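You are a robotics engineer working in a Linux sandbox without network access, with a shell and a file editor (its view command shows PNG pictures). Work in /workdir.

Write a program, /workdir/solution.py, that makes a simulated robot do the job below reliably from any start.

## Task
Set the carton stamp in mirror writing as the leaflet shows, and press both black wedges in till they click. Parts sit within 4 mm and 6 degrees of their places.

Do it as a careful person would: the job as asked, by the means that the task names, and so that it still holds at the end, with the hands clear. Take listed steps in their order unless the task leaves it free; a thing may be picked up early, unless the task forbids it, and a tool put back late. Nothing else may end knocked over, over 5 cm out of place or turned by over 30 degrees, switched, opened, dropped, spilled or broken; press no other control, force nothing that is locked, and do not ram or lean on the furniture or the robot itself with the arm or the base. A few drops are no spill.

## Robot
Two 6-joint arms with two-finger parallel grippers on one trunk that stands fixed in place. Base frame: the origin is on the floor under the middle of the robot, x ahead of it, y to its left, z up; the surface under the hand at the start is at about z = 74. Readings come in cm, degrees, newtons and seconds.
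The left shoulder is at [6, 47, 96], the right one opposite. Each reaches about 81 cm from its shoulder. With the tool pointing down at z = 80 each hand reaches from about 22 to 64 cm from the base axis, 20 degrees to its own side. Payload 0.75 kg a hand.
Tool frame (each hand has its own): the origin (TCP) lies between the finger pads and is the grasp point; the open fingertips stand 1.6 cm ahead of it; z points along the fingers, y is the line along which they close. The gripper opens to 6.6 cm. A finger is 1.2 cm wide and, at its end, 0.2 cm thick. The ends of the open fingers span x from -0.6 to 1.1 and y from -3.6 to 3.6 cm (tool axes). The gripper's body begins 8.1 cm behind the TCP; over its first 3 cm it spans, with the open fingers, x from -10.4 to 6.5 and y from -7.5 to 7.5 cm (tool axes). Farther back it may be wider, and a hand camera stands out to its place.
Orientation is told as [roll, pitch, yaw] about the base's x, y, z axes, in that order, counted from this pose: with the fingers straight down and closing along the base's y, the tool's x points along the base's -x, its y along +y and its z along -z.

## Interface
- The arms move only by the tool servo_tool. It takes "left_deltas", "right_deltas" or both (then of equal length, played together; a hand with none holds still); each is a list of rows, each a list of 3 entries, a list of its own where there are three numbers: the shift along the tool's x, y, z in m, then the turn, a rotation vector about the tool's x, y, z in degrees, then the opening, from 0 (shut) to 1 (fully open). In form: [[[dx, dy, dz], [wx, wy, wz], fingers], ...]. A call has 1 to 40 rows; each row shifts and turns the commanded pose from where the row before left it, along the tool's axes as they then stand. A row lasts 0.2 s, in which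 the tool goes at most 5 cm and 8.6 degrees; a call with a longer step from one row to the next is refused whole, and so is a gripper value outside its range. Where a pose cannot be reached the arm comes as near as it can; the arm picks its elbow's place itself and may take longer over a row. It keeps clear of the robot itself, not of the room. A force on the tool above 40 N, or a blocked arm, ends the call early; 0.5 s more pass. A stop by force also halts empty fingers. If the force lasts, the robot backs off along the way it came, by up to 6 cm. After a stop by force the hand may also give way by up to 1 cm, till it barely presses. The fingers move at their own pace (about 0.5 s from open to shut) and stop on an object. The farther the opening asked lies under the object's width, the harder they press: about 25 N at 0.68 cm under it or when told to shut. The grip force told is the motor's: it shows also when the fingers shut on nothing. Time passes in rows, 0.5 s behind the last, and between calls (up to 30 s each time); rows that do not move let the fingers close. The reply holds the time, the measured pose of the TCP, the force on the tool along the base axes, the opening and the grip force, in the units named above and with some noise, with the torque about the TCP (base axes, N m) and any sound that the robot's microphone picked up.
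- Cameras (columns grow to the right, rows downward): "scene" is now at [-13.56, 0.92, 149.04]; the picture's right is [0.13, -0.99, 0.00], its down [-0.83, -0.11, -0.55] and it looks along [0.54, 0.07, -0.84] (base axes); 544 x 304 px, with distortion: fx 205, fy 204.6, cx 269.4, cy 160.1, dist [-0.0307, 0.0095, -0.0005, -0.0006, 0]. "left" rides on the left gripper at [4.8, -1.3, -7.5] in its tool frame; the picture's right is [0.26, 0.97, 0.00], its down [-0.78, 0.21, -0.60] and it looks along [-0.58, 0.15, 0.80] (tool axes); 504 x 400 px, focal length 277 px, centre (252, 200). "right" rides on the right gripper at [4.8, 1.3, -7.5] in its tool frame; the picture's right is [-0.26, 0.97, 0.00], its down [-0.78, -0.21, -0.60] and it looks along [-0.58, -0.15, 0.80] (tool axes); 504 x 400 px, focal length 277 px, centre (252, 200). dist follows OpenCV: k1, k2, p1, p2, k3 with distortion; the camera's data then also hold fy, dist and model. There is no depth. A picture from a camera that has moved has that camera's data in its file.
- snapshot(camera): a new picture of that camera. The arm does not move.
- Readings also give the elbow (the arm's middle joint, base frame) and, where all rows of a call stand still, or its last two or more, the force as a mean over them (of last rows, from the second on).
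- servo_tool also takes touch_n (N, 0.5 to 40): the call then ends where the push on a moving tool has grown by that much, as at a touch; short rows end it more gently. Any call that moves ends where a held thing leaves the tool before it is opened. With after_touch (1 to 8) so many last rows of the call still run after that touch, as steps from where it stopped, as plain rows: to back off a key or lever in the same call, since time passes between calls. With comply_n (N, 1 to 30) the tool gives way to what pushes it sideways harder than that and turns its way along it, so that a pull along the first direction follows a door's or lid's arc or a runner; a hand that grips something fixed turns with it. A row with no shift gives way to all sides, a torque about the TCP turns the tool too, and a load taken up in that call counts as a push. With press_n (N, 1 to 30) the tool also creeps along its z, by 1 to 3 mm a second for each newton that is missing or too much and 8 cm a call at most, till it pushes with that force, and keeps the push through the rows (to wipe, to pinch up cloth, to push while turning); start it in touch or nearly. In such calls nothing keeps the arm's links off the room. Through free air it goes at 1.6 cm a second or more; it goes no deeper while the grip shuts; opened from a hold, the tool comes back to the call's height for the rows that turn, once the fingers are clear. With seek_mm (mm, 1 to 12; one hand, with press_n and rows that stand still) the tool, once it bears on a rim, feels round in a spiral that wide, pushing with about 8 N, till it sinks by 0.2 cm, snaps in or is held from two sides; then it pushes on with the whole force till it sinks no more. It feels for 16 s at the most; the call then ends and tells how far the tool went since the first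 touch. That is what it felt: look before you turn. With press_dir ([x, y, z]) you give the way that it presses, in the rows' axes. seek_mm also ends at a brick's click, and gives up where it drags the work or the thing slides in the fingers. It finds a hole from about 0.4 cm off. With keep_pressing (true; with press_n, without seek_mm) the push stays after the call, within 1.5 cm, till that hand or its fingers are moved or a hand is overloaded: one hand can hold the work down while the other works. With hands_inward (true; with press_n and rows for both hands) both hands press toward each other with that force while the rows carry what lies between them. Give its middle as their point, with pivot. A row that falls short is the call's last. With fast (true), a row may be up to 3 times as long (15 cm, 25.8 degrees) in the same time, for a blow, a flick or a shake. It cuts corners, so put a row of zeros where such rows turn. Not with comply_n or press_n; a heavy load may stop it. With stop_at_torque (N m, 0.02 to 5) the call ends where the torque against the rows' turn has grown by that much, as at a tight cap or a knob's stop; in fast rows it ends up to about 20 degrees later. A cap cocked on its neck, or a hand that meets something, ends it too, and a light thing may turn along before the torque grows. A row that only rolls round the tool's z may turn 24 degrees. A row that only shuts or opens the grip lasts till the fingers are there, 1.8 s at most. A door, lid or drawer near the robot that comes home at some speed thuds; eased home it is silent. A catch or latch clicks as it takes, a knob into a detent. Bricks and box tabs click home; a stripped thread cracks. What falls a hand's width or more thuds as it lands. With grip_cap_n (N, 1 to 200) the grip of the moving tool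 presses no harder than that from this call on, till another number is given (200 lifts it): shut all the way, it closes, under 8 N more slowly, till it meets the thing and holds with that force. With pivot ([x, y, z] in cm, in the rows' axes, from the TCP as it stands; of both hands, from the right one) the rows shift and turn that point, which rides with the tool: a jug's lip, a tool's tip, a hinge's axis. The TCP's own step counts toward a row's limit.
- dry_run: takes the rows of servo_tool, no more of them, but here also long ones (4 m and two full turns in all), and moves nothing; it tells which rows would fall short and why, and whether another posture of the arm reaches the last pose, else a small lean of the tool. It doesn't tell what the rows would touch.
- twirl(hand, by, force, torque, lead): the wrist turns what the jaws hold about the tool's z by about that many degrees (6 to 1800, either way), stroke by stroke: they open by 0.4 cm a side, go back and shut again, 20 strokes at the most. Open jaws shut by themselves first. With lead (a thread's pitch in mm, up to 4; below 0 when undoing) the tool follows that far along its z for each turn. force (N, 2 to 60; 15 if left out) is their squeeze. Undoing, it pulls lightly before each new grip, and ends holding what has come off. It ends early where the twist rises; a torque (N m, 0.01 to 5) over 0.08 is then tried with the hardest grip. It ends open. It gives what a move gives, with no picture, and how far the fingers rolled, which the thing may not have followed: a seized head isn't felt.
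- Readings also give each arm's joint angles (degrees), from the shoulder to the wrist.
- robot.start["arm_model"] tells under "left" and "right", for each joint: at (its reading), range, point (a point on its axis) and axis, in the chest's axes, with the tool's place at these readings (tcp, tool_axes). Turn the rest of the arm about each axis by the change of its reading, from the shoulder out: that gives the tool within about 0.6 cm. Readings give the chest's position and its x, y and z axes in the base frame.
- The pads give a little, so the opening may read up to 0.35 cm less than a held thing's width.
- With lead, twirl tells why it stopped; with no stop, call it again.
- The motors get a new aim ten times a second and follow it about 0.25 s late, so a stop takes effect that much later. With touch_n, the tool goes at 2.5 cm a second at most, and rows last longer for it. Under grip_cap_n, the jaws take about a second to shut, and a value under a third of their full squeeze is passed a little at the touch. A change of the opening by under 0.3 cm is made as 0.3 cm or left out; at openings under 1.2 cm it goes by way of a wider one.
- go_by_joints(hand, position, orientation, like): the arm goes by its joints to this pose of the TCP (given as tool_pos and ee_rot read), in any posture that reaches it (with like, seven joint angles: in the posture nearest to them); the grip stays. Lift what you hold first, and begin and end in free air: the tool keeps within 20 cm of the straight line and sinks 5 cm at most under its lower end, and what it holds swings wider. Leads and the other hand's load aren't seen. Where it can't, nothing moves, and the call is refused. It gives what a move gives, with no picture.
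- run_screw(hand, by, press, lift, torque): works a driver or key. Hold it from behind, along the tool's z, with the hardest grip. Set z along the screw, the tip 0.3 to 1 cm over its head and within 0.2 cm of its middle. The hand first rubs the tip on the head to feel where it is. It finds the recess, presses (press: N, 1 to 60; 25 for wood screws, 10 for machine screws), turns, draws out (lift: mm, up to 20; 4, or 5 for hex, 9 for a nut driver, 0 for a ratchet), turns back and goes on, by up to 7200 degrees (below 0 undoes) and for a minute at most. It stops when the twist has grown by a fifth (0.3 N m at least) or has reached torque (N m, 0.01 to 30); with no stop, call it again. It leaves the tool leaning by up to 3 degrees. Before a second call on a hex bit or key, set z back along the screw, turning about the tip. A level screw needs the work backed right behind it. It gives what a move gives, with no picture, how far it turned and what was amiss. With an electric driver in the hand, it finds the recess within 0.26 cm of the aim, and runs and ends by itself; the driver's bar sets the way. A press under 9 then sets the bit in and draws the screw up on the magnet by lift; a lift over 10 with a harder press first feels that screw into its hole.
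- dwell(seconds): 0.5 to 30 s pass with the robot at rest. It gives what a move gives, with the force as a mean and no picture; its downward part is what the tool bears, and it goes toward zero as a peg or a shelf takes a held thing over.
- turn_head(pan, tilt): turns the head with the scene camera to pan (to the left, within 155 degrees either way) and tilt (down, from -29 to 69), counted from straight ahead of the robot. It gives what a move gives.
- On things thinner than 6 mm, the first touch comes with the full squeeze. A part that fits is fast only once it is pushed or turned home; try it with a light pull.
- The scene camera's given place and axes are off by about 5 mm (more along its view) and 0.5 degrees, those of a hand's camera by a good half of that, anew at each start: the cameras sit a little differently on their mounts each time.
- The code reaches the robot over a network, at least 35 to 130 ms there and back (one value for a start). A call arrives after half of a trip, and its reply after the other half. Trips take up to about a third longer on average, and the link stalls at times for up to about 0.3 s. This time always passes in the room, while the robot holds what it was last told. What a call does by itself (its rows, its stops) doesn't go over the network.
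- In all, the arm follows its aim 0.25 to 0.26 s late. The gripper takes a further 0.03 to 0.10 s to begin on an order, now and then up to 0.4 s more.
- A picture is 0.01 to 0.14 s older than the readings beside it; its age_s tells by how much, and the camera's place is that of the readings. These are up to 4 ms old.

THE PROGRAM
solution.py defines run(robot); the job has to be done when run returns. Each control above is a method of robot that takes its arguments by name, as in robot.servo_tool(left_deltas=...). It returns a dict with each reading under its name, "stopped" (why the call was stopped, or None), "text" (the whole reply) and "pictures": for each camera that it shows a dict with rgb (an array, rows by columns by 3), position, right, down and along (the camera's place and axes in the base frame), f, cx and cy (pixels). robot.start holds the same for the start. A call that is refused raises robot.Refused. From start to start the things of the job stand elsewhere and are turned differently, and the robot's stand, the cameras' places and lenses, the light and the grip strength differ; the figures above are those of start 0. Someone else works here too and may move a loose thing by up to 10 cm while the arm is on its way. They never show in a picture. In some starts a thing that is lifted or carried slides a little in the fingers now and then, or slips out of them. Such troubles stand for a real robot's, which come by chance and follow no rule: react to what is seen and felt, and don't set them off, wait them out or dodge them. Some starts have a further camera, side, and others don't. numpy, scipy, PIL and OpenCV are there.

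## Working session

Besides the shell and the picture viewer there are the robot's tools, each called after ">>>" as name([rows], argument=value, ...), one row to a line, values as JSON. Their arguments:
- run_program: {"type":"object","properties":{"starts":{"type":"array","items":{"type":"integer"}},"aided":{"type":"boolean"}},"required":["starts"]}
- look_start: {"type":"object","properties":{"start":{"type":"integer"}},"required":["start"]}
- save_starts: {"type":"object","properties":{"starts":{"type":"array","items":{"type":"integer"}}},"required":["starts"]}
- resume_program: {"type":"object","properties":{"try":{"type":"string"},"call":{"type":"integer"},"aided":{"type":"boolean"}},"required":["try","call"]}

Start 0 reads:
t: 0.0
left_tool_pos: [33.85, 10.39, 100.14]
left_ee_rot: [0.6, 0.4, 0.0]
left_wrist_force: [0.0, -0.3, 0.4]
left_ft_torque: [0.06, 0.02, -0.02]
left_finger_gap: 6.59
left_gripper_force: 0.1
left_joint angles: [52.7, 21.0, 0.0, 72.4, 0.0, 87.4, 52.7]
left_elbow: [15.91, 34.01, 121.9]
right_tool_pos: [33.08, -12.5, 100.24]
right_ee_rot: [-0.6, 0.4, 0.1]
right_wrist_force: [-0.1, -0.4, 0.3]
right_ft_torque: [0.03, -0.03, 0.05]
right_finger_gap: 6.59
right_gripper_force: 0.1
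right_joint angles: [51.9, 16.6, 0.0, 78.9, 0.0, 85.3, 51.7]
right_elbow: [14.79, -35.81, 123.1]
chest position: [-0.01, -0.01, 96.01]
chest axes: [[1.0, 0.0, 0.0], [0.0, 1.0, 0.0], [0.0, 0.0, 1.0]]
head pan, tilt: [7.3, 56.9]
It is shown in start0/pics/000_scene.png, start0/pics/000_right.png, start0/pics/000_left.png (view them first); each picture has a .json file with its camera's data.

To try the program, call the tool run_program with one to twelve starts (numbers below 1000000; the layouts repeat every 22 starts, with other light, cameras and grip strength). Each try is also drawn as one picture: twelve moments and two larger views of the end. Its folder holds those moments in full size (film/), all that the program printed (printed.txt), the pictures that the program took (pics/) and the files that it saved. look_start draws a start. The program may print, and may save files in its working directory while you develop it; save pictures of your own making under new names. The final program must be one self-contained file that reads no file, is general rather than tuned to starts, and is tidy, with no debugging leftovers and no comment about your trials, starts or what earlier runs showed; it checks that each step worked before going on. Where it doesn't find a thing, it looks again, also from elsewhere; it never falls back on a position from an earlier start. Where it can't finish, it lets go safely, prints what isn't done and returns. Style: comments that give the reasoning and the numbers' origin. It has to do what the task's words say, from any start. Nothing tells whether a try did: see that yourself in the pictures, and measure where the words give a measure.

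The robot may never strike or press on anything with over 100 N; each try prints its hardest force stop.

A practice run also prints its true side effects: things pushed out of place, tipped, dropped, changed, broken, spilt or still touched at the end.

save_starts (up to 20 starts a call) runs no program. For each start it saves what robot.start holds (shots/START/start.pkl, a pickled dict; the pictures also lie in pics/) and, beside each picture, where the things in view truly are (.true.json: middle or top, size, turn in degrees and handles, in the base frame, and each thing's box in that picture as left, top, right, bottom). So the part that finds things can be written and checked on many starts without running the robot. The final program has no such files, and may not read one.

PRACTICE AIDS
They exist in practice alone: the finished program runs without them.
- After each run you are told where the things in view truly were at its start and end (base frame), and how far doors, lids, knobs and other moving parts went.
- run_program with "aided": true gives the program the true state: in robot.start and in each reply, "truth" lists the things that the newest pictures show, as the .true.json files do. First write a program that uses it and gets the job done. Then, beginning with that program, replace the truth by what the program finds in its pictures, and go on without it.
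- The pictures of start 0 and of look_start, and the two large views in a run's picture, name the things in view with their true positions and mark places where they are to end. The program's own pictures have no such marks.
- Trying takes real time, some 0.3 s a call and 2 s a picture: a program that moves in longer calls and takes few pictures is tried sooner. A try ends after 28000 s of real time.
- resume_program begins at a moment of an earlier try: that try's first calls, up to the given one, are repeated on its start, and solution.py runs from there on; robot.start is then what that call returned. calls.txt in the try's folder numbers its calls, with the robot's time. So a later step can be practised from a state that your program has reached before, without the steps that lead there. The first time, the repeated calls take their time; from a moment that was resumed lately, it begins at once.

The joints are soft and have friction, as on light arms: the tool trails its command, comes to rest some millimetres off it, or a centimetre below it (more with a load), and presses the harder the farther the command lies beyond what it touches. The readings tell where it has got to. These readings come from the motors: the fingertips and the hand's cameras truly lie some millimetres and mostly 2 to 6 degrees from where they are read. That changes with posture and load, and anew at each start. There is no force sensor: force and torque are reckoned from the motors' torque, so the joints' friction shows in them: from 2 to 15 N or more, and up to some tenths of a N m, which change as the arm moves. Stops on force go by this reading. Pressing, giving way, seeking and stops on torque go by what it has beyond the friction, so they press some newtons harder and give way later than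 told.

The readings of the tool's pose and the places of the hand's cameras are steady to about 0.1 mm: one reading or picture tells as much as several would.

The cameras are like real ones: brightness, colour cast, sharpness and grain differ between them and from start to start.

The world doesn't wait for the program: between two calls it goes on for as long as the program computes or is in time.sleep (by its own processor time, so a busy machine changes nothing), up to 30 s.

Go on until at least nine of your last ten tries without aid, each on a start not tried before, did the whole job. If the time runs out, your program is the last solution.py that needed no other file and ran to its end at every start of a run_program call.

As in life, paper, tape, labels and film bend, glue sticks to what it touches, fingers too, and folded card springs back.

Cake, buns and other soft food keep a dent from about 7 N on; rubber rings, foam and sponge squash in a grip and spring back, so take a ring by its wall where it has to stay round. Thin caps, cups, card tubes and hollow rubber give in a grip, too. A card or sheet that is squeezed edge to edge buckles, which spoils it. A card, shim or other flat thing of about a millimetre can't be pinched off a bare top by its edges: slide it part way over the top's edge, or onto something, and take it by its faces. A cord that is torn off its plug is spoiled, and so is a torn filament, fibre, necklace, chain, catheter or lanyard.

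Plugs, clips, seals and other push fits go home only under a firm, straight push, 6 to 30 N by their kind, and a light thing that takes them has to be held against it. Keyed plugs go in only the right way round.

```bash
cd /workdir; ls -laR . | head -50; nproc; python3 -c "import sys, numpy, scipy, cv2; print(sys.version, numpy.__version__, scipy.__version__, cv2.__version__)"; cat start0/pics/*.json
```

```text
.:
total 16
drwxr-xr-x  4 agent agent 4096 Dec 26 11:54 .
drwxr-xr-x 22 root  root  4096 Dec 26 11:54 ..
drwxr-xr-x  2 agent agent 4096 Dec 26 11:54 pics
drwxr-xr-x  3 agent agent 4096 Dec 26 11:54 start0

./pics:
total 8
drwxr-xr-x 2 agent agent 4096 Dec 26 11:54 .
drwxr-xr-x 4 agent agent 4096 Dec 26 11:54 ..

./start0:
total 12
drwxr-xr-x 3 agent agent 4096 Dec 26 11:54 .
drwxr-xr-x 4 agent agent 4096 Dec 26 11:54 ..
drwxr-xr-x 2 agent agent 4096 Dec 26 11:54 pics

./start0/pics:
total 764
drwxr-xr-x 2 agent agent   4096 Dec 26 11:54 .
drwxr-xr-x 3 agent agent   4096 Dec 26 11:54 ..
-rw-r--r-- 1 agent agent    195 Jan  1  1970 000_left.json
-rw-r--r-- 1 agent agent 301176 Jan  1  1970 000_left.png
-rw-r--r-- 1 agent agent    199 Jan  1  1970 000_right.json
-rw-r--r-- 1 agent agent 237365 Jan  1  1970 000_right.png
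-rw-r--r-- 1 agent agent    276 Jan  1  1970 000_scene.json
-rw-r--r-- 1 agent agent 218316 Jan  1  1970 000_scene.png
2
3.13.15 (main, Aug  5 2026, 12:25:43) [GCC 15.3.0] 2.3.5 1.16.1 4.12.0
{"position": [29.04, 9.04, 107.66], "right": [-0.2572, 0.9663, 0.0125], "down": [0.7795, 0.1998, 0.5937], "along": [0.5712, 0.1624, -0.8046], "f": 277.4, "cx": 252.0, "cy": 200.0, "age_s": 0.113}{"position": [28.35, -11.22, 107.78], "right": [0.2526, 0.9675, -0.0111], "down": [0.7803, -0.1969, 0.5935], "along": [0.5721, -0.1585, -0.8048], "f": 277.4, "cx": 252.0, "cy": 200.0, "age_s": 0.112}{"position": [-13.56, 0.92, 149.04], "right": [0.1275, -0.9918, 0.0], "down": [-0.8307, -0.1068, -0.5463], "along": [0.5419, 0.0697, -0.8376], "f": 205.0, "cx": 269.4, "cy": 160.1, "fy": 204.6, "dist": [-0.0307, 0.0095, -0.0005, -0.0006, 0], "model": "radial", "age_s": 0.098}
```

View /workdir/start0/pics/000_scene.png

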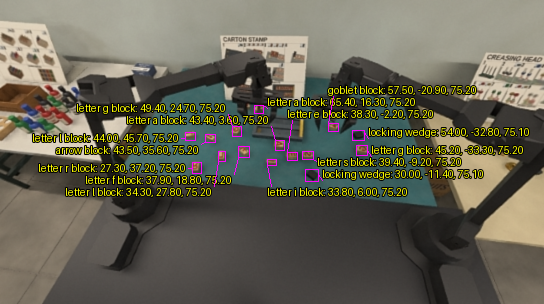

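View /workdir/start0/pics/000_right.png

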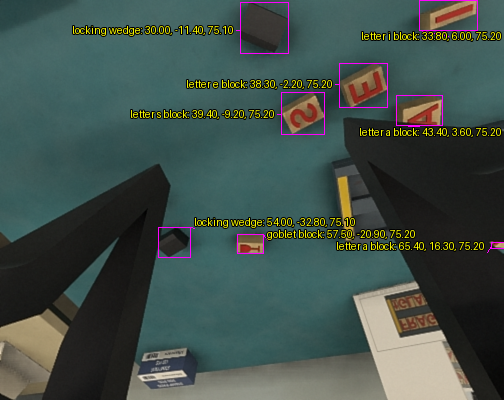

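View /workdir/start0/pics/000_left.png

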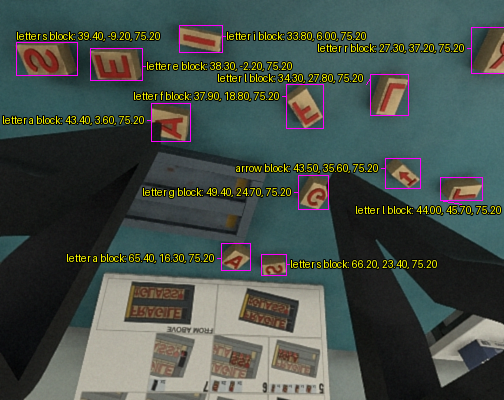

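>>> save_starts(starts=[0,1,2,3,4,5,6,7,8,9,10,11,12,13,14,15,16,17,18,19])

```text
shots/0: start.pkl, pics/000_scene.true.json, pics/000_right.true.json, pics/000_left.true.json
shots/1: start.pkl, pics/000_scene.true.json, pics/000_right.true.json, pics/000_left.true.json, pics/000_side.true.json
shots/2: start.pkl, pics/000_scene.true.json, pics/000_right.true.json, pics/000_left.true.json, pics/000_side.true.json
shots/3: start.pkl, pics/000_scene.true.json, pics/000_right.true.json, pics/000_left.true.json, pics/000_side.true.json
shots/4: start.pkl, pics/000_scene.true.json, pics/000_right.true.json, pics/000_left.true.json, pics/000_side.true.json
shots/5: start.pkl, pics/000_scene.true.json, pics/000_right.true.json, pics/000_left.true.json
shots/6: start.pkl, pics/000_scene.true.json, pics/000_right.true.json, pics/000_left.true.json
shots/7: start.pkl, pics/000_scene.true.json, pics/000_right.true.json, pics/000_left.true.json
shots/8: start.pkl, pics/000_scene.true.json, pics/000_right.true.json, pics/000_left.true.json, pics/000_side.true.json
shots/9: start.pkl, pics/000_scene.true.json, pics/000_right.true.json, pics/000_left.true.json
shots/10: start.pkl, pics/000_scene.true.json, pics/000_right.true.json, pics/000_left.true.json
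shots/11: start.pkl, pics/000_scene.true.json, pics/000_right.true.json, pics/000_left.true.json
shots/12: start.pkl, pics/000_scene.true.json, pics/000_right.true.json, pics/000_left.true.json
shots/13: start.pkl, pics/000_scene.true.json, pics/000_right.true.json, pics/000_left.true.json
shots/14: start.pkl, pics/000_scene.true.json, pics/000_right.true.json, pics/000_left.true.json
shots/15: start.pkl, pics/000_scene.true.json, pics/000_right.true.json, pics/000_left.true.json
shots/16: start.pkl, pics/000_scene.true.json, pics/000_right.true.json, pics/000_left.true.json, pics/000_side.true.json
shots/17: start.pkl, pics/000_scene.true.json, pics/000_right.true.json, pics/000_left.true.json, pics/000_side.true.json
shots/18: start.pkl, pics/000_scene.true.json, pics/000_right.true.json, pics/000_left.true.json
shots/19: start.pkl, pics/000_scene.true.json, pics/000_right.true.json, pics/000_left.true.json
```

>>> look_start(start=1)

```text
t: 0.0
left_tool_pos: [31.35, 16.61, 104.83]
left_ee_rot: [0.5, 0.4, 0.0]
left_wrist_force: [0.5, -0.8, 0.1]
left_ft_torque: [-0.03, 0.01, -0.02]
left_finger_gap: 6.59
left_gripper_force: 0.1
left_joint angles: [50.2, 7.4, 0.0, 82.9, 0.0, 90.3, 50.1]
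left_elbow: [12.3, 39.51, 125.01]
right_tool_pos: [33.77, -10.46, 99.04]
right_ee_rot: [-0.5, 0.5, 0.0]
right_wrist_force: [0.1, 1.4, 0.3]
right_ft_torque: [-0.06, 0.03, -0.02]
right_finger_gap: 6.59
right_gripper_force: 0.0
right_joint angles: [52.7, 21.0, 0.0, 74.5, 0.1, 85.3, 52.6]
right_elbow: [15.91, -34.0, 121.9]
chest position: [0.02, 0.01, 96.01]
chest axes: [[1.0, 0.0, 0.0], [0.0, 1.0, 0.0], [0.0, 0.0, 1.0]]
pictures: runs/002_start1/pics/000_scene.png, runs/002_start1/pics/000_right.png, runs/002_start1/pics/000_left.png, runs/002_start1/pics/000_side.png
```

```bash
cd /workdir; python3 -c "
import pickle, json
s=pickle.load(open('shots/0/start.pkl','rb'))
for k,v in s.items():
    if k=='pictures':
        for c,p in v.items(): print(c,{a:(b if a!='rgb' else b.shape) for a,b in p.items()})
    else: print(k,':',v)
"; cat shots/0/pics/000_scene.true.json; ls shots/0/pics
```

```text
stopped : None
text : t: 0.0
left_tool_pos: [33.85, 10.39, 100.14]
left_ee_rot: [0.6, 0.4, 0.0]
left_wrist_force: [0.0, -0.3, 0.4]
left_ft_torque: [0.06, 0.02, -0.02]
left_finger_gap: 6.59
left_gripper_force: 0.1
left_joint angles: [52.7, 21.0, 0.0, 72.4, 0.0, 87.4, 52.7]
left_elbow: [15.91, 34.01, 121.9]
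right_tool_pos: [33.08, -12.5, 100.24]
right_ee_rot: [-0.6, 0.4, 0.1]
right_wrist_force: [-0.1, -0.4, 0.3]
right_ft_torque: [0.03, -0.03, 0.05]
right_finger_gap: 6.59
right_gripper_force: 0.1
right_joint angles: [51.9, 16.6, 0.0, 78.9, 0.0, 85.3, 51.7]
right_elbow: [14.79, -35.81, 123.1]
chest position: [-0.01, -0.01, 96.01]
chest axes: [[1.0, 0.0, 0.0], [0.0, 1.0, 0.0], [0.0, 0.0, 1.0]]
head pan, tilt: [7.3, 56.9]
t : 0.0
left_tool_pos : [33.85, 10.39, 100.14]
left_ee_rot : [0.6, 0.4, 0.0]
left_wrist_force : [0.0, -0.3, 0.4]
left_ft_torque : [0.06, 0.02, -0.02]
left_finger_gap : 6.59
left_gripper_force : 0.1
left_joint angles : [52.7, 21.0, 0.0, 72.4, 0.0, 87.4, 52.7]
left_elbow : [15.91, 34.01, 121.9]
right_tool_pos : [33.08, -12.5, 100.24]
right_ee_rot : [-0.6, 0.4, 0.1]
right_wrist_force : [-0.1, -0.4, 0.3]
right_ft_torque : [0.03, -0.03, 0.05]
right_finger_gap : 6.59
right_gripper_force : 0.1
right_joint angles : [51.9, 16.6, 0.0, 78.9, 0.0, 85.3, 51.7]
right_elbow : [14.79, -35.81, 123.1]
chest position : [-0.01, -0.01, 96.01]
chest axes : [[1.0, 0.0, 0.0], [0.0, 1.0, 0.0], [0.0, 0.0, 1.0]]
head pan, tilt : [7.3, 56.9]
scene {'position': array([-13.56,   0.92, 149.04]), 'right': array([ 0.1275, -0.9918,  0.    ]), 'down': array([-0.8307, -0.1068, -0.5463]), 'along': array([ 0.5419,  0.0697, -0.8376]), 'f': 205.0, 'cx': 269.4, 'cy': 160.1, 'fy': 204.6, 'dist': array([-0.0307,  0.0095, -0.0005, -0.0006,  0.    ]), 'model': 'radial', 'age_s': 0.098, 'rgb': (304, 544, 3)}
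right {'position': array([ 28.35, -11.22, 107.78]), 'right': array([ 0.2526,  0.9675, -0.0111]), 'down': array([ 0.7803, -0.1969,  0.5935]), 'along': array([ 0.5721, -0.1585, -0.8048]), 'f': 277.4, 'cx': 252.0, 'cy': 200.0, 'age_s': 0.112, 'rgb': (400, 504, 3)}
left {'position': array([ 29.04,   9.04, 107.66]), 'right': array([-0.2572,  0.9663,  0.0125]), 'down': array([0.7795, 0.1998, 0.5937]), 'along': array([ 0.5712,  0.1624, -0.8046]), 'f': 277.4, 'cx': 252.0, 'cy': 200.0, 'age_s': 0.113, 'rgb': (400, 504, 3)}
arm_model : {'left': {'at': [52.74, 21.0, 0.0, 72.38, 0.01, 87.38, 52.68], 'range': [[-175.0, 175.0], [-104.0, 70.0], [0.0, 0.0], [2.0, 178.0], [-175.0, 175.0], [-105.0, 126.0], [-175.0, 175.0]], 'point': [[6.0, 47.0, -4.8], [6.0, 47.0, 0.0], [6.0, 47.0, 0.0], [15.87, 34.02, 25.87], [27.96, 18.13, 24.69], [34.01, 10.18, 24.1], [33.92, 10.29, 13.63]], 'axis': [[0.0, 0.0, -1.0], [0.7959, 0.6055, 0.0], [0.0, 0.0, 0.0], [0.7959, 0.6055, 0.0], [-0.6044, 0.7945, 0.059], [0.7959, 0.6055, -0.0001], [0.0081, -0.0105, 0.9999]], 'slides': [False, False, False, False, False, False, False], 'tcp': [33.85, 10.39, 4.13], 'tool_axes': [[-1.0, 0.0002, 0.0073], [0.0003, 0.9999, 0.0105], [-0.0073, 0.0105, -0.9999]]}, 'right': {'at': [51.86, 16.57, 0.0, 78.9, 0.01, 85.31, 51.71], 'range': [[-175.0, 175.0], [-104.0, 70.0], [0.0, 0.0], [2.0, 178.0], [-175.0, 175.0], [-105.0, 126.0], [-175.0, 175.0]], 'point': [[6.0, -47.0, -4.81], [6.0, -47.0, 0.0], [6.0, -47.0, 0.0], [14.81, -35.78, 27.06], [27.1, -20.12, 25.15], [33.25, -12.29, 24.2], [33.16, -12.4, 13.73]], 'axis': [[0.0, 0.0, 1.0], [-0.7865, 0.6175, 0.0], [0.0, 0.0, 0.0], [-0.7865, 0.6175, 0.0], [0.6147, 0.783, -0.0952], [-0.7865, 0.6175, 0.0001], [-0.0084, -0.0105, -0.9999]], 'slides': [False, False, False, False, False, False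, False], 'tcp': [33.09, -12.5, 4.23], 'tool_axes': [[-1.0, -0.0018, 0.0076], [-0.0019, 0.9999, -0.0105], [-0.0076, -0.0105, -0.9999]]}}
{"time_s": 0.0, "things": [{"name": "letter f block", "centre": [37.9, 18.8, 75.2], "size": [2.4, 4.0, 2.5], "yaw": -40.0, "tilt": 0, "foot_top_z": [74.0, 76.5], "box": [238, 146, 249, 157]}, {"name": "letter r block", "centre": [27.3, 37.2, 75.2], "size": [2.8, 4.0, 2.5], "yaw": 102.0, "tilt": 0, "foot_top_z": [74.0, 76.5], "box": [192, 162, 201, 173]}, {"name": "letter a block", "centre": [43.4, 3.6, 75.2], "size": [3.2, 4.0, 2.5], "yaw": -180.0, "tilt": 0, "foot_top_z": [74.0, 76.5], "box": [275, 140, 284, 150]}, {"name": "letter g block", "centre": [45.2, -33.3, 75.2], "size": [3.0, 4.0, 2.5], "yaw": -13.0, "tilt": 0, "foot_top_z": [74.0, 76.5], "box": [356, 145, 367, 155]}, {"name": "letter i block", "centre": [33.8, 6.0, 75.2], "size": [1.4, 4.0, 2.5], "yaw": -177.0, "tilt": 0, "foot_top_z": [74.0, 76.5], "box": [267, 159, 276, 165]}, {"name": "letter l block", "centre": [44.0, 45.7, 75.2], "size": [2.2, 4.0, 2.5], "yaw": 19.0, "tilt": 0, "foot_top_z": [74.0, 76.5], "box": [185, 132, 195, 140]}, {"name": "letter e block", "centre": [38.3, -2.2, 75.2], "size": [2.6, 4.0, 2.5], "yaw": 12.0, "tilt": 0, "foot_top_z": [74.0, 76.5], "box": [287, 152, 297, 160]}, {"name": "arrow block", "centre": [43.5, 35.6, 75.2], "size": [1.8, 4.0, 2.5], "yaw": 158.0, "tilt": 0, "foot_top_z": [74.0, 76.5], "box": [205, 134, 215, 142]}, {"name": "letter g block", "centre": [49.4, 24.7, 75.2], "size": [3.0, 4.0, 2.5], "yaw": -98.0, "tilt": 0, "foot_top_z": [74.0, 76.5], "box": [232, 126, 241, 136]}, {"name": "letter l block", "centre": [34.3, 27.8, 75.2], "size": [2.2, 4.0, 2.5], "yaw": -81.0, "tilt": 0, "foot_top_z": [74.0, 76.5], "box": [218, 151, 225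, 161]}, {"name": "letter a block", "centre": [65.4, 16.3, 75.2], "size": [3.2, 4.0, 2.5], "yaw": 65.0, "tilt": 0, "foot_top_z": [74.0, 76.5], "box": [254, 105, 263, 113]}, {"name": "letter s block", "centre": [66.2, 23.4, 75.2], "size": [2.7, 4.0, 2.5], "yaw": 23.0, "tilt": 0, "foot_top_z": [74.0, 76.5]}, {"name": "letter s block", "centre": [39.4, -9.2, 75.2], "size": [2.7, 4.0, 2.5], "yaw": -167.0, "tilt": 0, "foot_top_z": [74.0, 76.5], "box": [302, 151, 313, 159]}, {"name": "goblet block", "centre": [57.5, -20.9, 75.2], "size": [2.0, 4.0, 2.5], "yaw": 162.0, "tilt": 0, "foot_top_z": [74.0, 76.5], "box": [328, 123, 338, 131]}, {"name": "locking wedge", "centre": [54.0, -32.8, 75.1], "size": [2.2, 4.0, 3.2], "yaw": -161.0, "tilt": 90, "foot_top_z": [74.0, 76.2], "box": [352, 130, 364, 140]}, {"name": "locking wedge", "centre": [30.0, -11.4, 75.1], "size": [2.2, 4.0, 3.2], "yaw": -36.0, "tilt": 90, "foot_top_z": [74.0, 76.2], "box": [305, 169, 318, 181]}]}000_left.json
000_left.png
000_left.true.json
000_right.json
000_right.png
000_right.true.json
000_scene.json
000_scene.png
000_scene.true.json
```

View /workdir/runs/002_start1/pics/000_side.png

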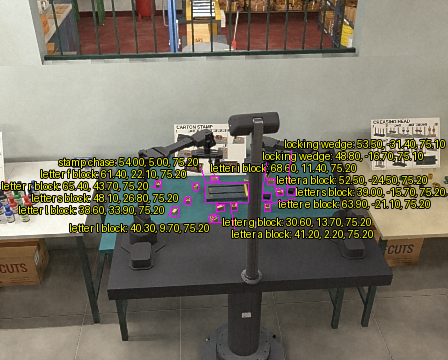

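```bash
cd /workdir; mkdir -p v; cat > up.py <<'E'
import sys, cv2
# up.py in out scale [x0 y0 x1 y1] [rot180]
a=sys.argv
im=cv2.imread(a[1]); s=float(a[3])
if len(a)>=8: im=im[int(a[5]):int(a[7]),int(a[4]):int(a[6])]
if a[-1]=='r': im=im[::-1,::-1]
cv2.imwrite(a[2],cv2.resize(im,None,fx=s,fy=s,interpolation=cv2.INTER_CUBIC))
E
python3 up.py shots/0/pics/000_left.png v/a.png 2.5 r; python3 up.py shots/0/pics/000_scene.png v/b.png 5 150 20 400 200
python3 - <<'E'
import json,glob
for s in range(20):
    T={}
    for f in sorted(glob.glob(f'/workdir/shots/{s}/pics/*.true.json')):
        for t in json.load(open(f))['things']:
            T[(t['name'],tuple(t['centre']))]=t
    print(s,len(T),[ (t['name'].replace('letter ','').replace(' block','').replace('locking ',''),*t['centre'][:2],t['yaw'],t['tilt']) for t in T.values()])
    for t in T.values():
        if 'chase' in t['name']: print('   ',t)
E
```

```text
0 16 [('f', 37.9, 18.8, -40.0, 0), ('r', 27.3, 37.2, 102.0, 0), ('a', 43.4, 3.6, -180.0, 0), ('g', 45.2, -33.3, -13.0, 0), ('i', 33.8, 6.0, -177.0, 0), ('l', 44.0, 45.7, 19.0, 0), ('e', 38.3, -2.2, 12.0, 0), ('arrow', 43.5, 35.6, 158.0, 0), ('g', 49.4, 24.7, -98.0, 0), ('l', 34.3, 27.8, -81.0, 0), ('a', 65.4, 16.3, 65.0, 0), ('s', 66.2, 23.4, 23.0, 0), ('s', 39.4, -9.2, -167.0, 0), ('goblet', 57.5, -20.9, 162.0, 0), ('wedge', 54.0, -32.8, -161.0, 90), ('wedge', 30.0, -11.4, -36.0, 90)]
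1 16 [('f', 61.4, 22.1, 79.0, 0), ('r', 65.4, 43.7, -83.0, 0), ('a', 52.5, -24.5, -12.0, 0), ('g', 30.6, 13.7, 125.0, 0), ('i', 68.6, 11.4, 167.0, 0), ('l', 40.3, 9.7, 27.0, 0), ('e', 63.9, -21.1, -180.0, 0), ('arrow', 64.5, -7.8, 176.0, 0), ('l', 38.6, 33.9, 66.0, 0), ('a', 41.2, 2.2, 89.0, 0), ('s', 48.1, 26.8, -86.0, 0), ('s', 39.0, -15.7, -104.0, 0), ('goblet', 71.1, -20.5, -109.0, 0), ('wedge', 48.8, -16.7, 157.0, 90), ('wedge', 53.5, -31.4, 61.0, 90), ('stamp chase', 54.0, 5.0, -90.0, 0)]
    {'name': 'stamp chase', 'centre': [54.0, 5.0, 75.2], 'size': [23.2, 13.8, 2.4], 'yaw': -90.0, 'tilt': 0, 'foot_top_z': [74.0, 76.4], 'box': [205, 183, 248, 202]}
2 16 [('f', 43.3, 32.1, 167.0, 0), ('r', 48.4, 50.8, -178.0, 0), ('a', 51.8, -18.2, 99.0, 0), ('g', 41.4, -34.8, 30.0, 0), ('i', 66.4, 17.7, -39.0, 0), ('l', 37.4, 32.0, -134.0, 0), ('e', 36.4, -22.1, -177.0, 0), ('arrow', 49.5, 39.5, -28.0, 0), ('g', 52.7, 26.1, 103.0, 0), ('l', 66.0, 34.3, -153.0, 0), ('a', 40.5, -5.4, -162.0, 0), ('s', 43.1, 20.4, 176.0, 0), ('s', 27.2, -24.1, -162.0, 0), ('goblet', 61.8, -11.5, 37.0, 0), ('wedge', 31.5, -4.7, 164.0, 90), ('wedge', 64.8, -29.7, -46.0, 90)]
3 16 [('f', 26.3, 12.0, 112.0, 0), ('r', 55.2, 33.5, 106.0, 0), ('a', 48.5, -22.5, -81.0, 0), ('g', 41.4, -34.9, 16.0, 0), ('i', 59.7, 19.3, 101.0, 0), ('l', 37.0, -9.6, 96.0, 0), ('e', 37.2, -1.9, 119.0, 0), ('arrow', 35.3, 21.4, -9.0, 0), ('g', 54.3, 14.4, -63.0, 0), ('l', 36.4, 10.6, -57.0, 0), ('a', 58.7, -36.0, -120.0, 0), ('s', 45.4, 18.1, -6.0, 0), ('s', 61.0, -29.7, -71.0, 0), ('goblet', 29.7, 2.1, 138.0, 0), ('wedge', 39.5, -44.3, 98.0, 90), ('wedge', 67.1, -16.3, 113.0, 90)]
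4 16 [('f', 67.2, 34.6, -105.0, 0), ('r', 50.3, 29.0, -165.0, 0), ('a', 67.2, -10.6, -169.0, 0), ('g', 40.6, -30.3, -63.0, 0), ('i', 37.8, 45.0, 46.0, 0), ('l', 31.3, 17.6, -11.0, 0), ('e', 41.8, -7.1, 165.0, 0), ('arrow', 40.5, 10.4, -37.0, 0), ('g', 28.6, 27.8, -60.0, 0), ('l', 47.8, 22.9, 113.0, 0), ('a', 52.8, -12.1, -23.0, 0), ('s', 54.8, 35.8, 166.0, 0), ('s', 65.7, -20.8, 180.0, 0), ('goblet', 58.6, -31.6, -50.0, 0), ('wedge', 32.0, 2.2, 49.0, 90), ('wedge', 45.6, -13.3, -166.0, 90)]
5 16 [('f', 50.2, 35.7, 42.0, 0), ('r', 46.4, 44.3, 107.0, 0), ('a', 47.0, -26.1, 38.0, 0), ('g', 39.0, -16.3, -9.0, 0), ('i', 31.9, 19.0, 59.0, 0), ('l', 64.8, 21.4, 161.0, 0), ('e', 54.9, -15.2, -53.0, 0), ('arrow', 33.0, -0.3, 17.0, 0), ('g', 54.5, 23.3, 38.0, 0), ('l', 70.4, 41.1, -77.0, 0), ('a', 41.1, -0.3, 108.0, 0), ('s', 25.0, 33.8, -146.0, 0), ('s', 44.9, -37.1, -59.0, 0), ('goblet', 64.8, -13.2, 67.0, 0), ('wedge', 61.5, -28.0, 40.0, 90), ('wedge', 44.0, 20.7, 139.0, 90)]
6 16 [('f', 57.8, 25.6, 175.0, 0), ('r', 46.0, 12.1, 6.0, 0), ('a', 46.1, -24.5, 6.0, 0), ('g', 50.9, -30.5, -98.0, 0), ('i', 31.7, 2.8, 39.0, 0), ('l', 23.4, 18.9, 30.0, 0), ('e', 38.6, -9.9, -108.0, 0), ('arrow', 68.4, 25.2, 160.0, 0), ('g', 53.8, 17.9, 123.0, 0), ('l', 43.5, 26.8, -101.0, 0), ('a', 38.0, -22.2, 148.0, 0), ('s', 50.0, 40.0, 148.0, 0), ('s', 40.2, -0.6, 111.0, 0), ('goblet', 26.8, -33.5, -18.0, 0), ('wedge', 58.1, -23.6, -65.0, 90), ('wedge', 29.8, -4.3, -70.0, 90)]
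7 16 [('f', 43.2, 20.0, -55.0, 0), ('r', 63.8, 42.6, 98.0, 0), ('a', 43.0, -7.4, -41.0, 0), ('g', 63.8, -13.7, 74.0, 0), ('i', 39.3, 32.1, 98.0, 0), ('l', 46.6, 27.7, 39.0, 0), ('e', 64.4, -29.7, -40.0, 0), ('arrow', 52.4, 23.3, -178.0, 0), ('g', 33.5, 15.6, -126.0, 0), ('l', 23.3, 24.5, -162.0, 0), ('a', 53.2, -19.3, 125.0, 0), ('s', 55.1, 35.3, 69.0, 0), ('s', 36.0, -11.0, 7.0, 0), ('goblet', 54.6, -30.1, 15.0, 0), ('wedge', 43.2, -32.4, 87.0, 90), ('wedge', 43.2, -17.2, -11.0, 90)]
8 16 [('f', 50.4, 23.7, -170.0, 0), ('r', 36.7, 11.6, -103.0, 0), ('a', 26.5, -26.6, -77.0, 0), ('g', 54.3, -15.5, 97.0, 0), ('i', 40.2, 27.4, -100.0, 0), ('l', 28.5, 26.7, 167.0, 0), ('e', 61.4, -15.1, 109.0, 0), ('arrow', 66.0, 17.6, -87.0, 0), ('g', 57.0, 35.8, 147.0, 0), ('l', 50.0, 32.2, 122.0, 0), ('a', 37.8, -2.6, -159.0, 0), ('s', 67.3, 8.6, -165.0, 0), ('s', 50.0, -22.6, -21.0, 0), ('goblet', 49.4, -38.9, -135.0, 0), ('wedge', 67.2, -6.9, 161.0, 90), ('wedge', 60.1, -35.7, 24.0, 90)]
9 16 [('f', 45.7, 24.1, -130.0, 0), ('r', 52.7, 28.1, 138.0, 0), ('a', 69.2, -15.4, -160.0, 0), ('g', 63.3, -22.0, 36.0, 0), ('i', 43.2, 12.9, 90.0, 0), ('l', 34.2, -0.5, 157.0, 0), ('e', 55.9, -35.7, 122.0, 0), ('arrow', 39.8, 2.1, -2.0, 0), ('g', 52.1, 14.5, 14.0, 0), ('l', 57.6, 21.9, 90.0, 0), ('a', 37.5, -28.8, -39.0, 0), ('s', 68.2, -8.3, -165.0, 0), ('s', 55.6, -27.4, 85.0, 0), ('goblet', 37.3, -6.9, 160.0, 0), ('wedge', 46.2, -51.6, 76.0, 90), ('wedge', 33.2, -14.2, 16.0, 90)]
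10 16 [('f', 46.3, 26.8, -149.0, 0), ('r', 44.3, 12.3, 63.0, 0), ('a', 42.7, -21.3, 7.0, 0), ('g', 58.7, -32.1, 163.0, 0), ('i', 41.4, -9.6, 154.0, 0), ('l', 65.6, -12.9, -115.0, 0), ('e', 63.8, -22.2, 104.0, 0), ('arrow', 37.7, 16.4, -167.0, 0), ('g', 65.9, 11.7, -133.0, 0), ('l', 51.9, 30.4, 2.0, 0), ('a', 74.5, -23.6, 36.0, 0), ('s', 38.1, 34.5, 133.0, 0), ('s', 35.9, -29.5, -106.0, 0), ('goblet', 26.7, -27.6, -127.0, 0), ('wedge', 55.0, -21.6, -126.0, 90), ('wedge', 43.7, -27.9, 113.0, 90)]
11 16 [('f', 30.1, 24.6, -75.0, 0), ('r', 62.9, 28.0, 69.0, 0), ('a', 60.7, -29.4, 101.0, 0), ('g', 45.4, -28.0, -53.0, 0), ('i', 66.5, 8.9, 7.0, 0), ('l', 43.5, 26.0, 51.0, 0), ('e', 42.2, -2.7, -121.0, 0), ('arrow', 67.0, -14.3, -167.0, 0), ('g', 55.1, 16.0, -147.0, 0), ('l', 53.0, 26.6, -12.0, 0), ('a', 33.8, -5.1, -119.0, 0), ('s', 48.2, 33.8, -66.0, 0), ('s', 43.8, -18.2, -9.0, 0), ('goblet', 66.4, -23.7, 92.0, 0), ('wedge', 41.4, -42.1, 33.0, 90), ('wedge', 35.2, 6.1, -71.0, 90)]
12 16 [('f', 57.2, 36.0, 88.0, 0), ('r', 43.0, 21.0, -92.0, 0), ('a', 36.3, -25.9, -120.0, 0), ('g', 47.1, -41.2, 39.0, 0), ('i', 50.7, 25.5, -150.0, 0), ('l', 57.3, 27.1, -73.0, 0), ('e', 39.8, -18.9, 160.0, 0), ('arrow', 38.9, 3.3, -132.0, 0), ('g', 43.9, 38.9, 141.0, 0), ('l', 34.8, 20.1, -152.0, 0), ('a', 41.6, -4.1, 56.0, 0), ('s', 35.8, 9.8, 88.0, 0), ('s', 56.1, -34.8, 70.0, 0), ('goblet', 55.6, -22.4, 151.0, 0), ('wedge', 37.7, -10.4, 94.0, 90), ('wedge', 67.0, 16.1, -2.0, 90)]
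13 16 [('f', 51.0, 25.5, -123.0, 0), ('r', 31.3, 9.8, 150.0, 0), ('a', 35.1, -15.2, -36.0, 0), ('g', 29.3, -22.5, -122.0, 0), ('i', 40.0, 18.2, 97.0, 0), ('l', 48.7, 33.0, -97.0, 0), ('e', 46.2, -29.0, 8.0, 0), ('arrow', 23.3, 8.8, 30.0, 0), ('g', 40.0, 2.4, -86.0, 0), ('l', 58.4, 23.3, -19.0, 0), ('a', 67.2, 8.4, -116.0, 0), ('s', 66.5, 17.6, 125.0, 0), ('s', 63.5, -30.4, -56.0, 0), ('goblet', 55.0, -25.5, 88.0, 0), ('wedge', 61.9, -17.3, -53.0, 90), ('wedge', 45.9, -16.3, -21.0, 90)]
14 16 [('f', 46.4, 35.6, -127.0, 0), ('r', 59.1, 21.1, -94.0, 0), ('a', 29.9, -27.0, -125.0, 0), ('g', 39.1, -27.4, -66.0, 0), ('i', 70.3, 28.7, 94.0, 0), ('l', 37.3, 11.5, 42.0, 0), ('e', 45.0, -40.1, 44.0, 0), ('arrow', 34.1, -5.7, 60.0, 0), ('g', 53.1, 14.0, -153.0, 0), ('l', 39.7, 32.0, -1.0, 0), ('a', 43.2, 0.0, 6.0, 0), ('s', 65.8, 23.0, 8.0, 0), ('s', 68.2, -16.1, -135.0, 0), ('goblet', 37.5, -48.8, 10.0, 0), ('wedge', 54.7, -35.0, 141.0, 90), ('wedge', 58.9, -43.3, -100.0, 90)]
15 16 [('f', 54.1, 27.7, 30.0, 0), ('r', 38.7, 9.9, 179.0, 0), ('a', 64.0, -38.4, -162.0, 0), ('g', 42.0, -29.8, 0.0, 0), ('i', 67.1, 7.5, 72.0, 0), ('l', 40.9, 1.8, -1.0, 0), ('e', 32.8, -38.4, -80.0, 0), ('arrow', 46.0, 12.1, 80.0, 0), ('g', 38.6, -16.8, -120.0, 0), ('l', 53.7, 18.3, 93.0, 0), ('a', 51.1, -45.4, -45.0, 0), ('s', 68.4, -10.5, -135.0, 0), ('s', 44.2, -23.5, -78.0, 0), ('goblet', 67.8, -17.9, -36.0, 0), ('wedge', 59.8, -24.6, -50.0, 90), ('wedge', 32.1, -2.7, 83.0, 90)]
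16 16 [('f', 44.2, 42.9, 29.0, 0), ('r', 53.1, 21.0, -178.0, 0), ('a', 49.6, -31.4, -130.0, 0), ('g', 67.1, -14.2, 33.0, 0), ('i', 69.4, 24.1, -93.0, 0), ('l', 63.6, 21.4, -105.0, 0), ('e', 37.1, 9.9, 70.0, 0), ('arrow', 43.1, 6.5, -91.0, 0), ('g', 45.6, 29.8, -10.0, 0), ('l', 28.2, 24.4, 144.0, 0), ('a', 50.6, -24.7, 87.0, 0), ('s', 63.9, 38.1, 51.0, 0), ('s', 45.2, -18.3, 138.0, 0), ('goblet', 73.8, -27.0, 178.0, 0), ('wedge', 40.6, -10.2, -131.0, 90), ('wedge', 62.0, -20.5, -94.0, 90)]
17 16 [('f', 54.9, 27.7, 180.0, 0), ('r', 44.2, 13.0, -149.0, 0), ('a', 24.5, -29.3, -17.0, 0), ('g', 41.9, -19.9, 127.0, 0), ('i', 36.4, 14.8, -34.0, 0), ('l', 56.9, 11.7, -13.0, 0), ('e', 51.9, -22.0, 169.0, 0), ('arrow', 56.8, 42.8, 70.0, 0), ('g', 60.9, 23.2, 164.0, 0), ('l', 38.7, -3.2, 21.0, 0), ('a', 75.5, -24.5, -178.0, 0), ('s', 47.1, 23.2, -69.0, 0), ('s', 62.6, -31.9, 15.0, 0), ('goblet', 53.2, -29.1, -168.0, 0), ('wedge', 42.4, -34.5, 72.0, 90), ('wedge', 41.0, 5.9, -71.0, 90)]
18 16 [('f', 55.7, 11.7, 157.0, 0), ('r', 35.9, 24.7, 178.0, 0), ('a', 35.6, -23.7, 102.0, 0), ('g', 46.2, -42.6, -111.0, 0), ('i', 62.2, 26.2, 5.0, 0), ('l', 38.5, -1.7, 2.0, 0), ('e', 67.8, -16.4, 148.0, 0), ('arrow', 37.4, 17.3, 150.0, 0), ('g', 38.0, -17.1, 16.0, 0), ('l', 44.4, 25.0, -4.0, 0), ('a', 44.6, -27.4, -155.0, 0), ('s', 39.6, 41.0, 93.0, 0), ('s', 42.0, -35.3, 163.0, 0), ('goblet', 60.5, -23.8, 174.0, 0), ('wedge', 63.9, -43.9, 45.0, 90), ('wedge', 53.1, -34.8, -59.0, 90)]
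19 16 [('f', 50.9, 35.4, -153.0, 0), ('r', 38.6, 9.2, 174.0, 0), ('a', 41.3, -30.2, -54.0, 0), ('g', 29.9, -18.5, -2.0, 0), ('i', 63.6, 17.0, -78.0, 0), ('l', 44.6, 34.7, 16.0, 0), ('e', 63.3, -35.1, -125.0, 0), ('arrow', 66.5, -16.5, -98.0, 0), ('g', 49.6, 10.5, -23.0, 0), ('l', 57.4, 18.4, 121.0, 0), ('a', 52.9, -28.8, -27.0, 0), ('s', 49.8, 20.8, -45.0, 0), ('s', 48.2, -43.1, -19.0, 0), ('goblet', 40.5, -9.2, -43.0, 0), ('wedge', 49.4, -21.6, 19.0, 90), ('wedge', 40.4, -45.1, -42.0, 90)]
```

View /workdir/v/a.png

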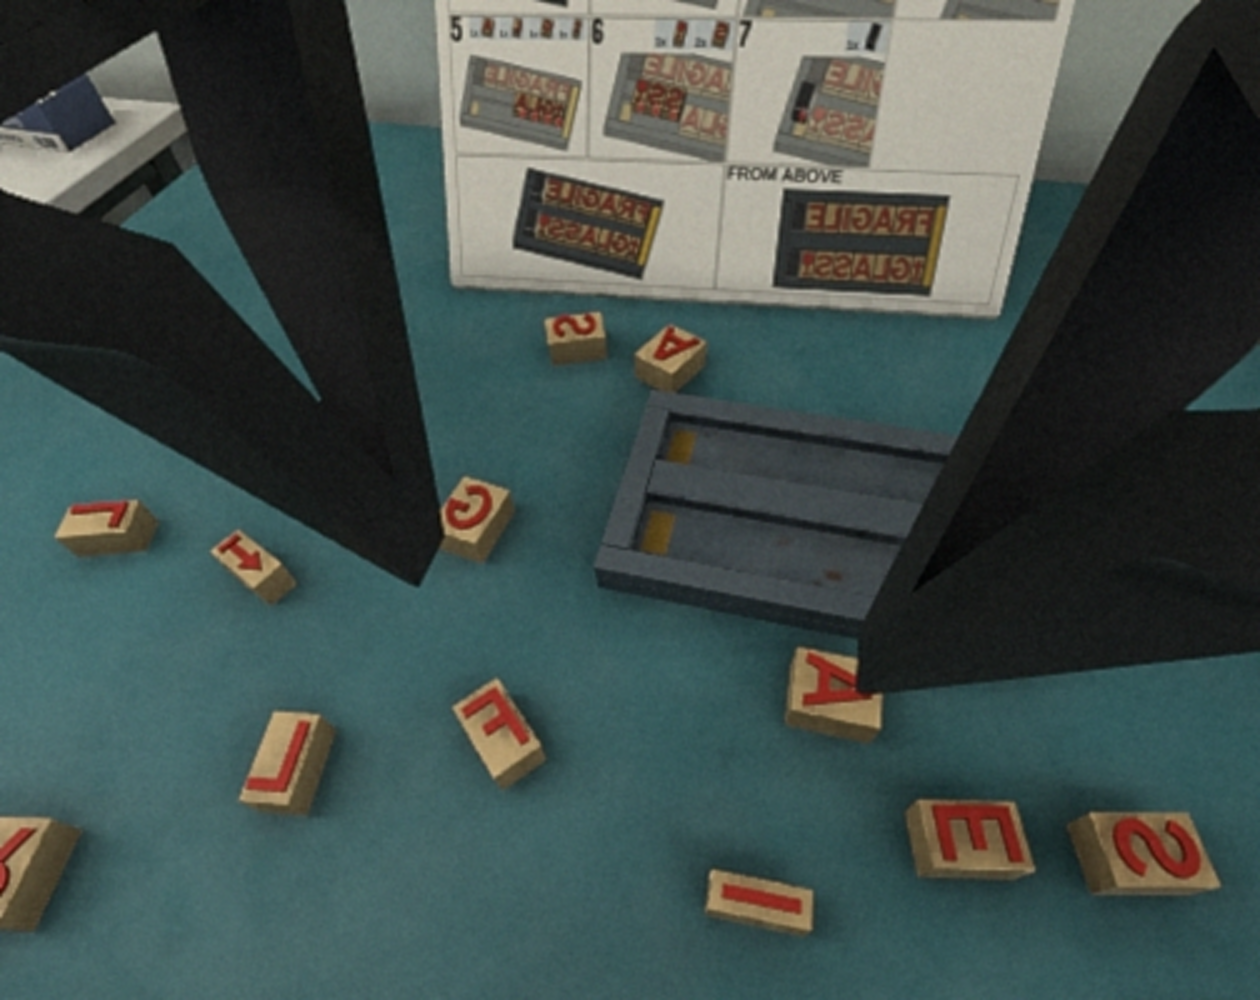

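View /workdir/v/b.png

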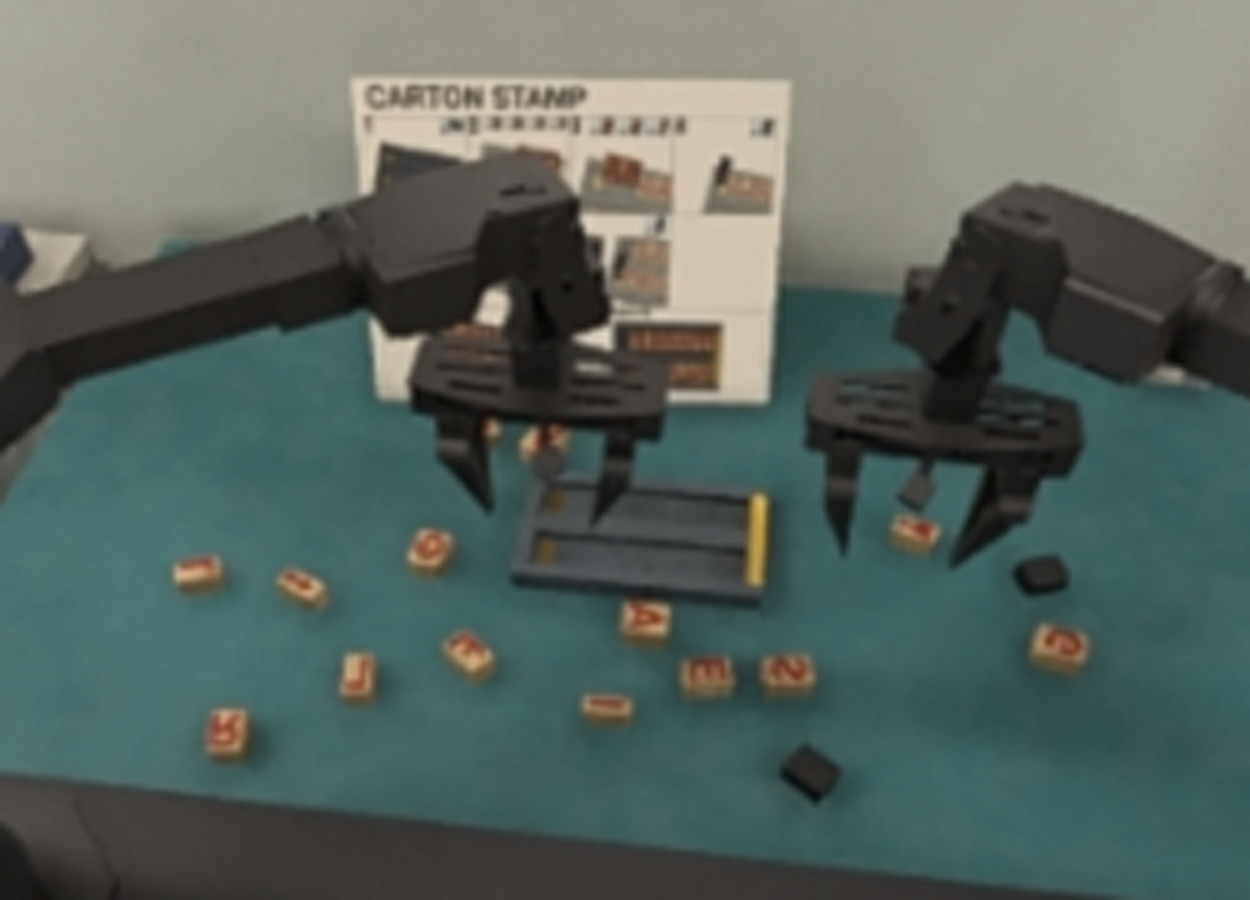

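```bash
cd /workdir; cat > lib0.py <<'E'
import numpy as np, cv2, pickle, time
from scipy.spatial.transform import Rotation as Rot
R0=np.diag([-1.,1,-1])
def rpy2R(a): return Rot.from_euler('xyz',a,degrees=True).as_matrix()@R0
def R2rpy(R): return Rot.from_matrix(R@R0).as_euler('xyz',degrees=True)
def pose(r,h): return np.array(r[h+'_tool_pos'],float), rpy2R(r[h+'_ee_rot'])
def rows_to(p0,Ra,p1,Rb,g,step=4.0,turn=8.0,nmin=1):
    rv=Rot.from_matrix(Ra.T@Rb).as_rotvec()
    n=max(nmin,int(np.ceil(np.linalg.norm(p1-p0)/step)),int(np.ceil(np.degrees(np.linalg.norm(rv))/turn)))
    rows=[];R=Ra
    for i in range(n):
        rows.append([list(map(float,R.T@(p1-p0)/n/100)),list(map(float,np.degrees(rv/n))),float(g)])
        R=R@Rot.from_rotvec(rv/n).as_matrix()
    return rows
E
cat lib0.py > solution.py; cat >> solution.py <<'E'
def run(robot):
    r=robot.start
    cmd={h:pose(r,h) for h in('left','right')}
    def go(h,p,a,g=1.0,**k):
        nonlocal r
        p=np.array(p,float);R=rpy2R(a)
        rows=rows_to(*cmd[h],p,R,g)
        r=robot.servo_tool(**{h+'_deltas':rows},**k)
        cmd[h]=(p,R)
        print('go',h,p,a,'->',r[h+'_tool_pos'],r[h+'_ee_rot'],r[h+'_wrist_force'],r['stopped'],r['t'],list(r['pictures']))
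    go('right',[33,-30,100],[0,0,0])
    print(r['text'])
    go('left',[55,10,100],[0,-45,0])
    s=robot.snapshot(camera='left'); print(s['text'])
    go('left',[66,14,97],[0,-50,0])
    s=robot.snapshot(camera='left')
    go('left',[66,4,97],[0,-50,0])
    s=robot.snapshot(camera='left')
    go('left',[66,4,87],[0,-50,0])
    s=robot.snapshot(camera='left')
    go('left',[66,14,87],[0,-50,0])
    s=robot.snapshot(camera='left')
    go('left',[50,8,88],[0,20,0])
    s=robot.snapshot(camera='left')
    go('left',[50,12,82],[0,0,0])
    s=robot.snapshot(camera='left')
    go('left',[33,30,100],[0,0,0])
    s=robot.snapshot(camera='scene')
    go('right',[27,-11,82],[0,0,0])
    s=robot.snapshot(camera='right')
    go('right',[30,-14,82],[0,0,55])
    s=robot.snapshot(camera='right')
    go('right',[30,-14,82],[0,0,-35])
    s=robot.snapshot(camera='right')
    go('right',[33,-20,100],[0,0,0])
E
```

```text
(no output)
```

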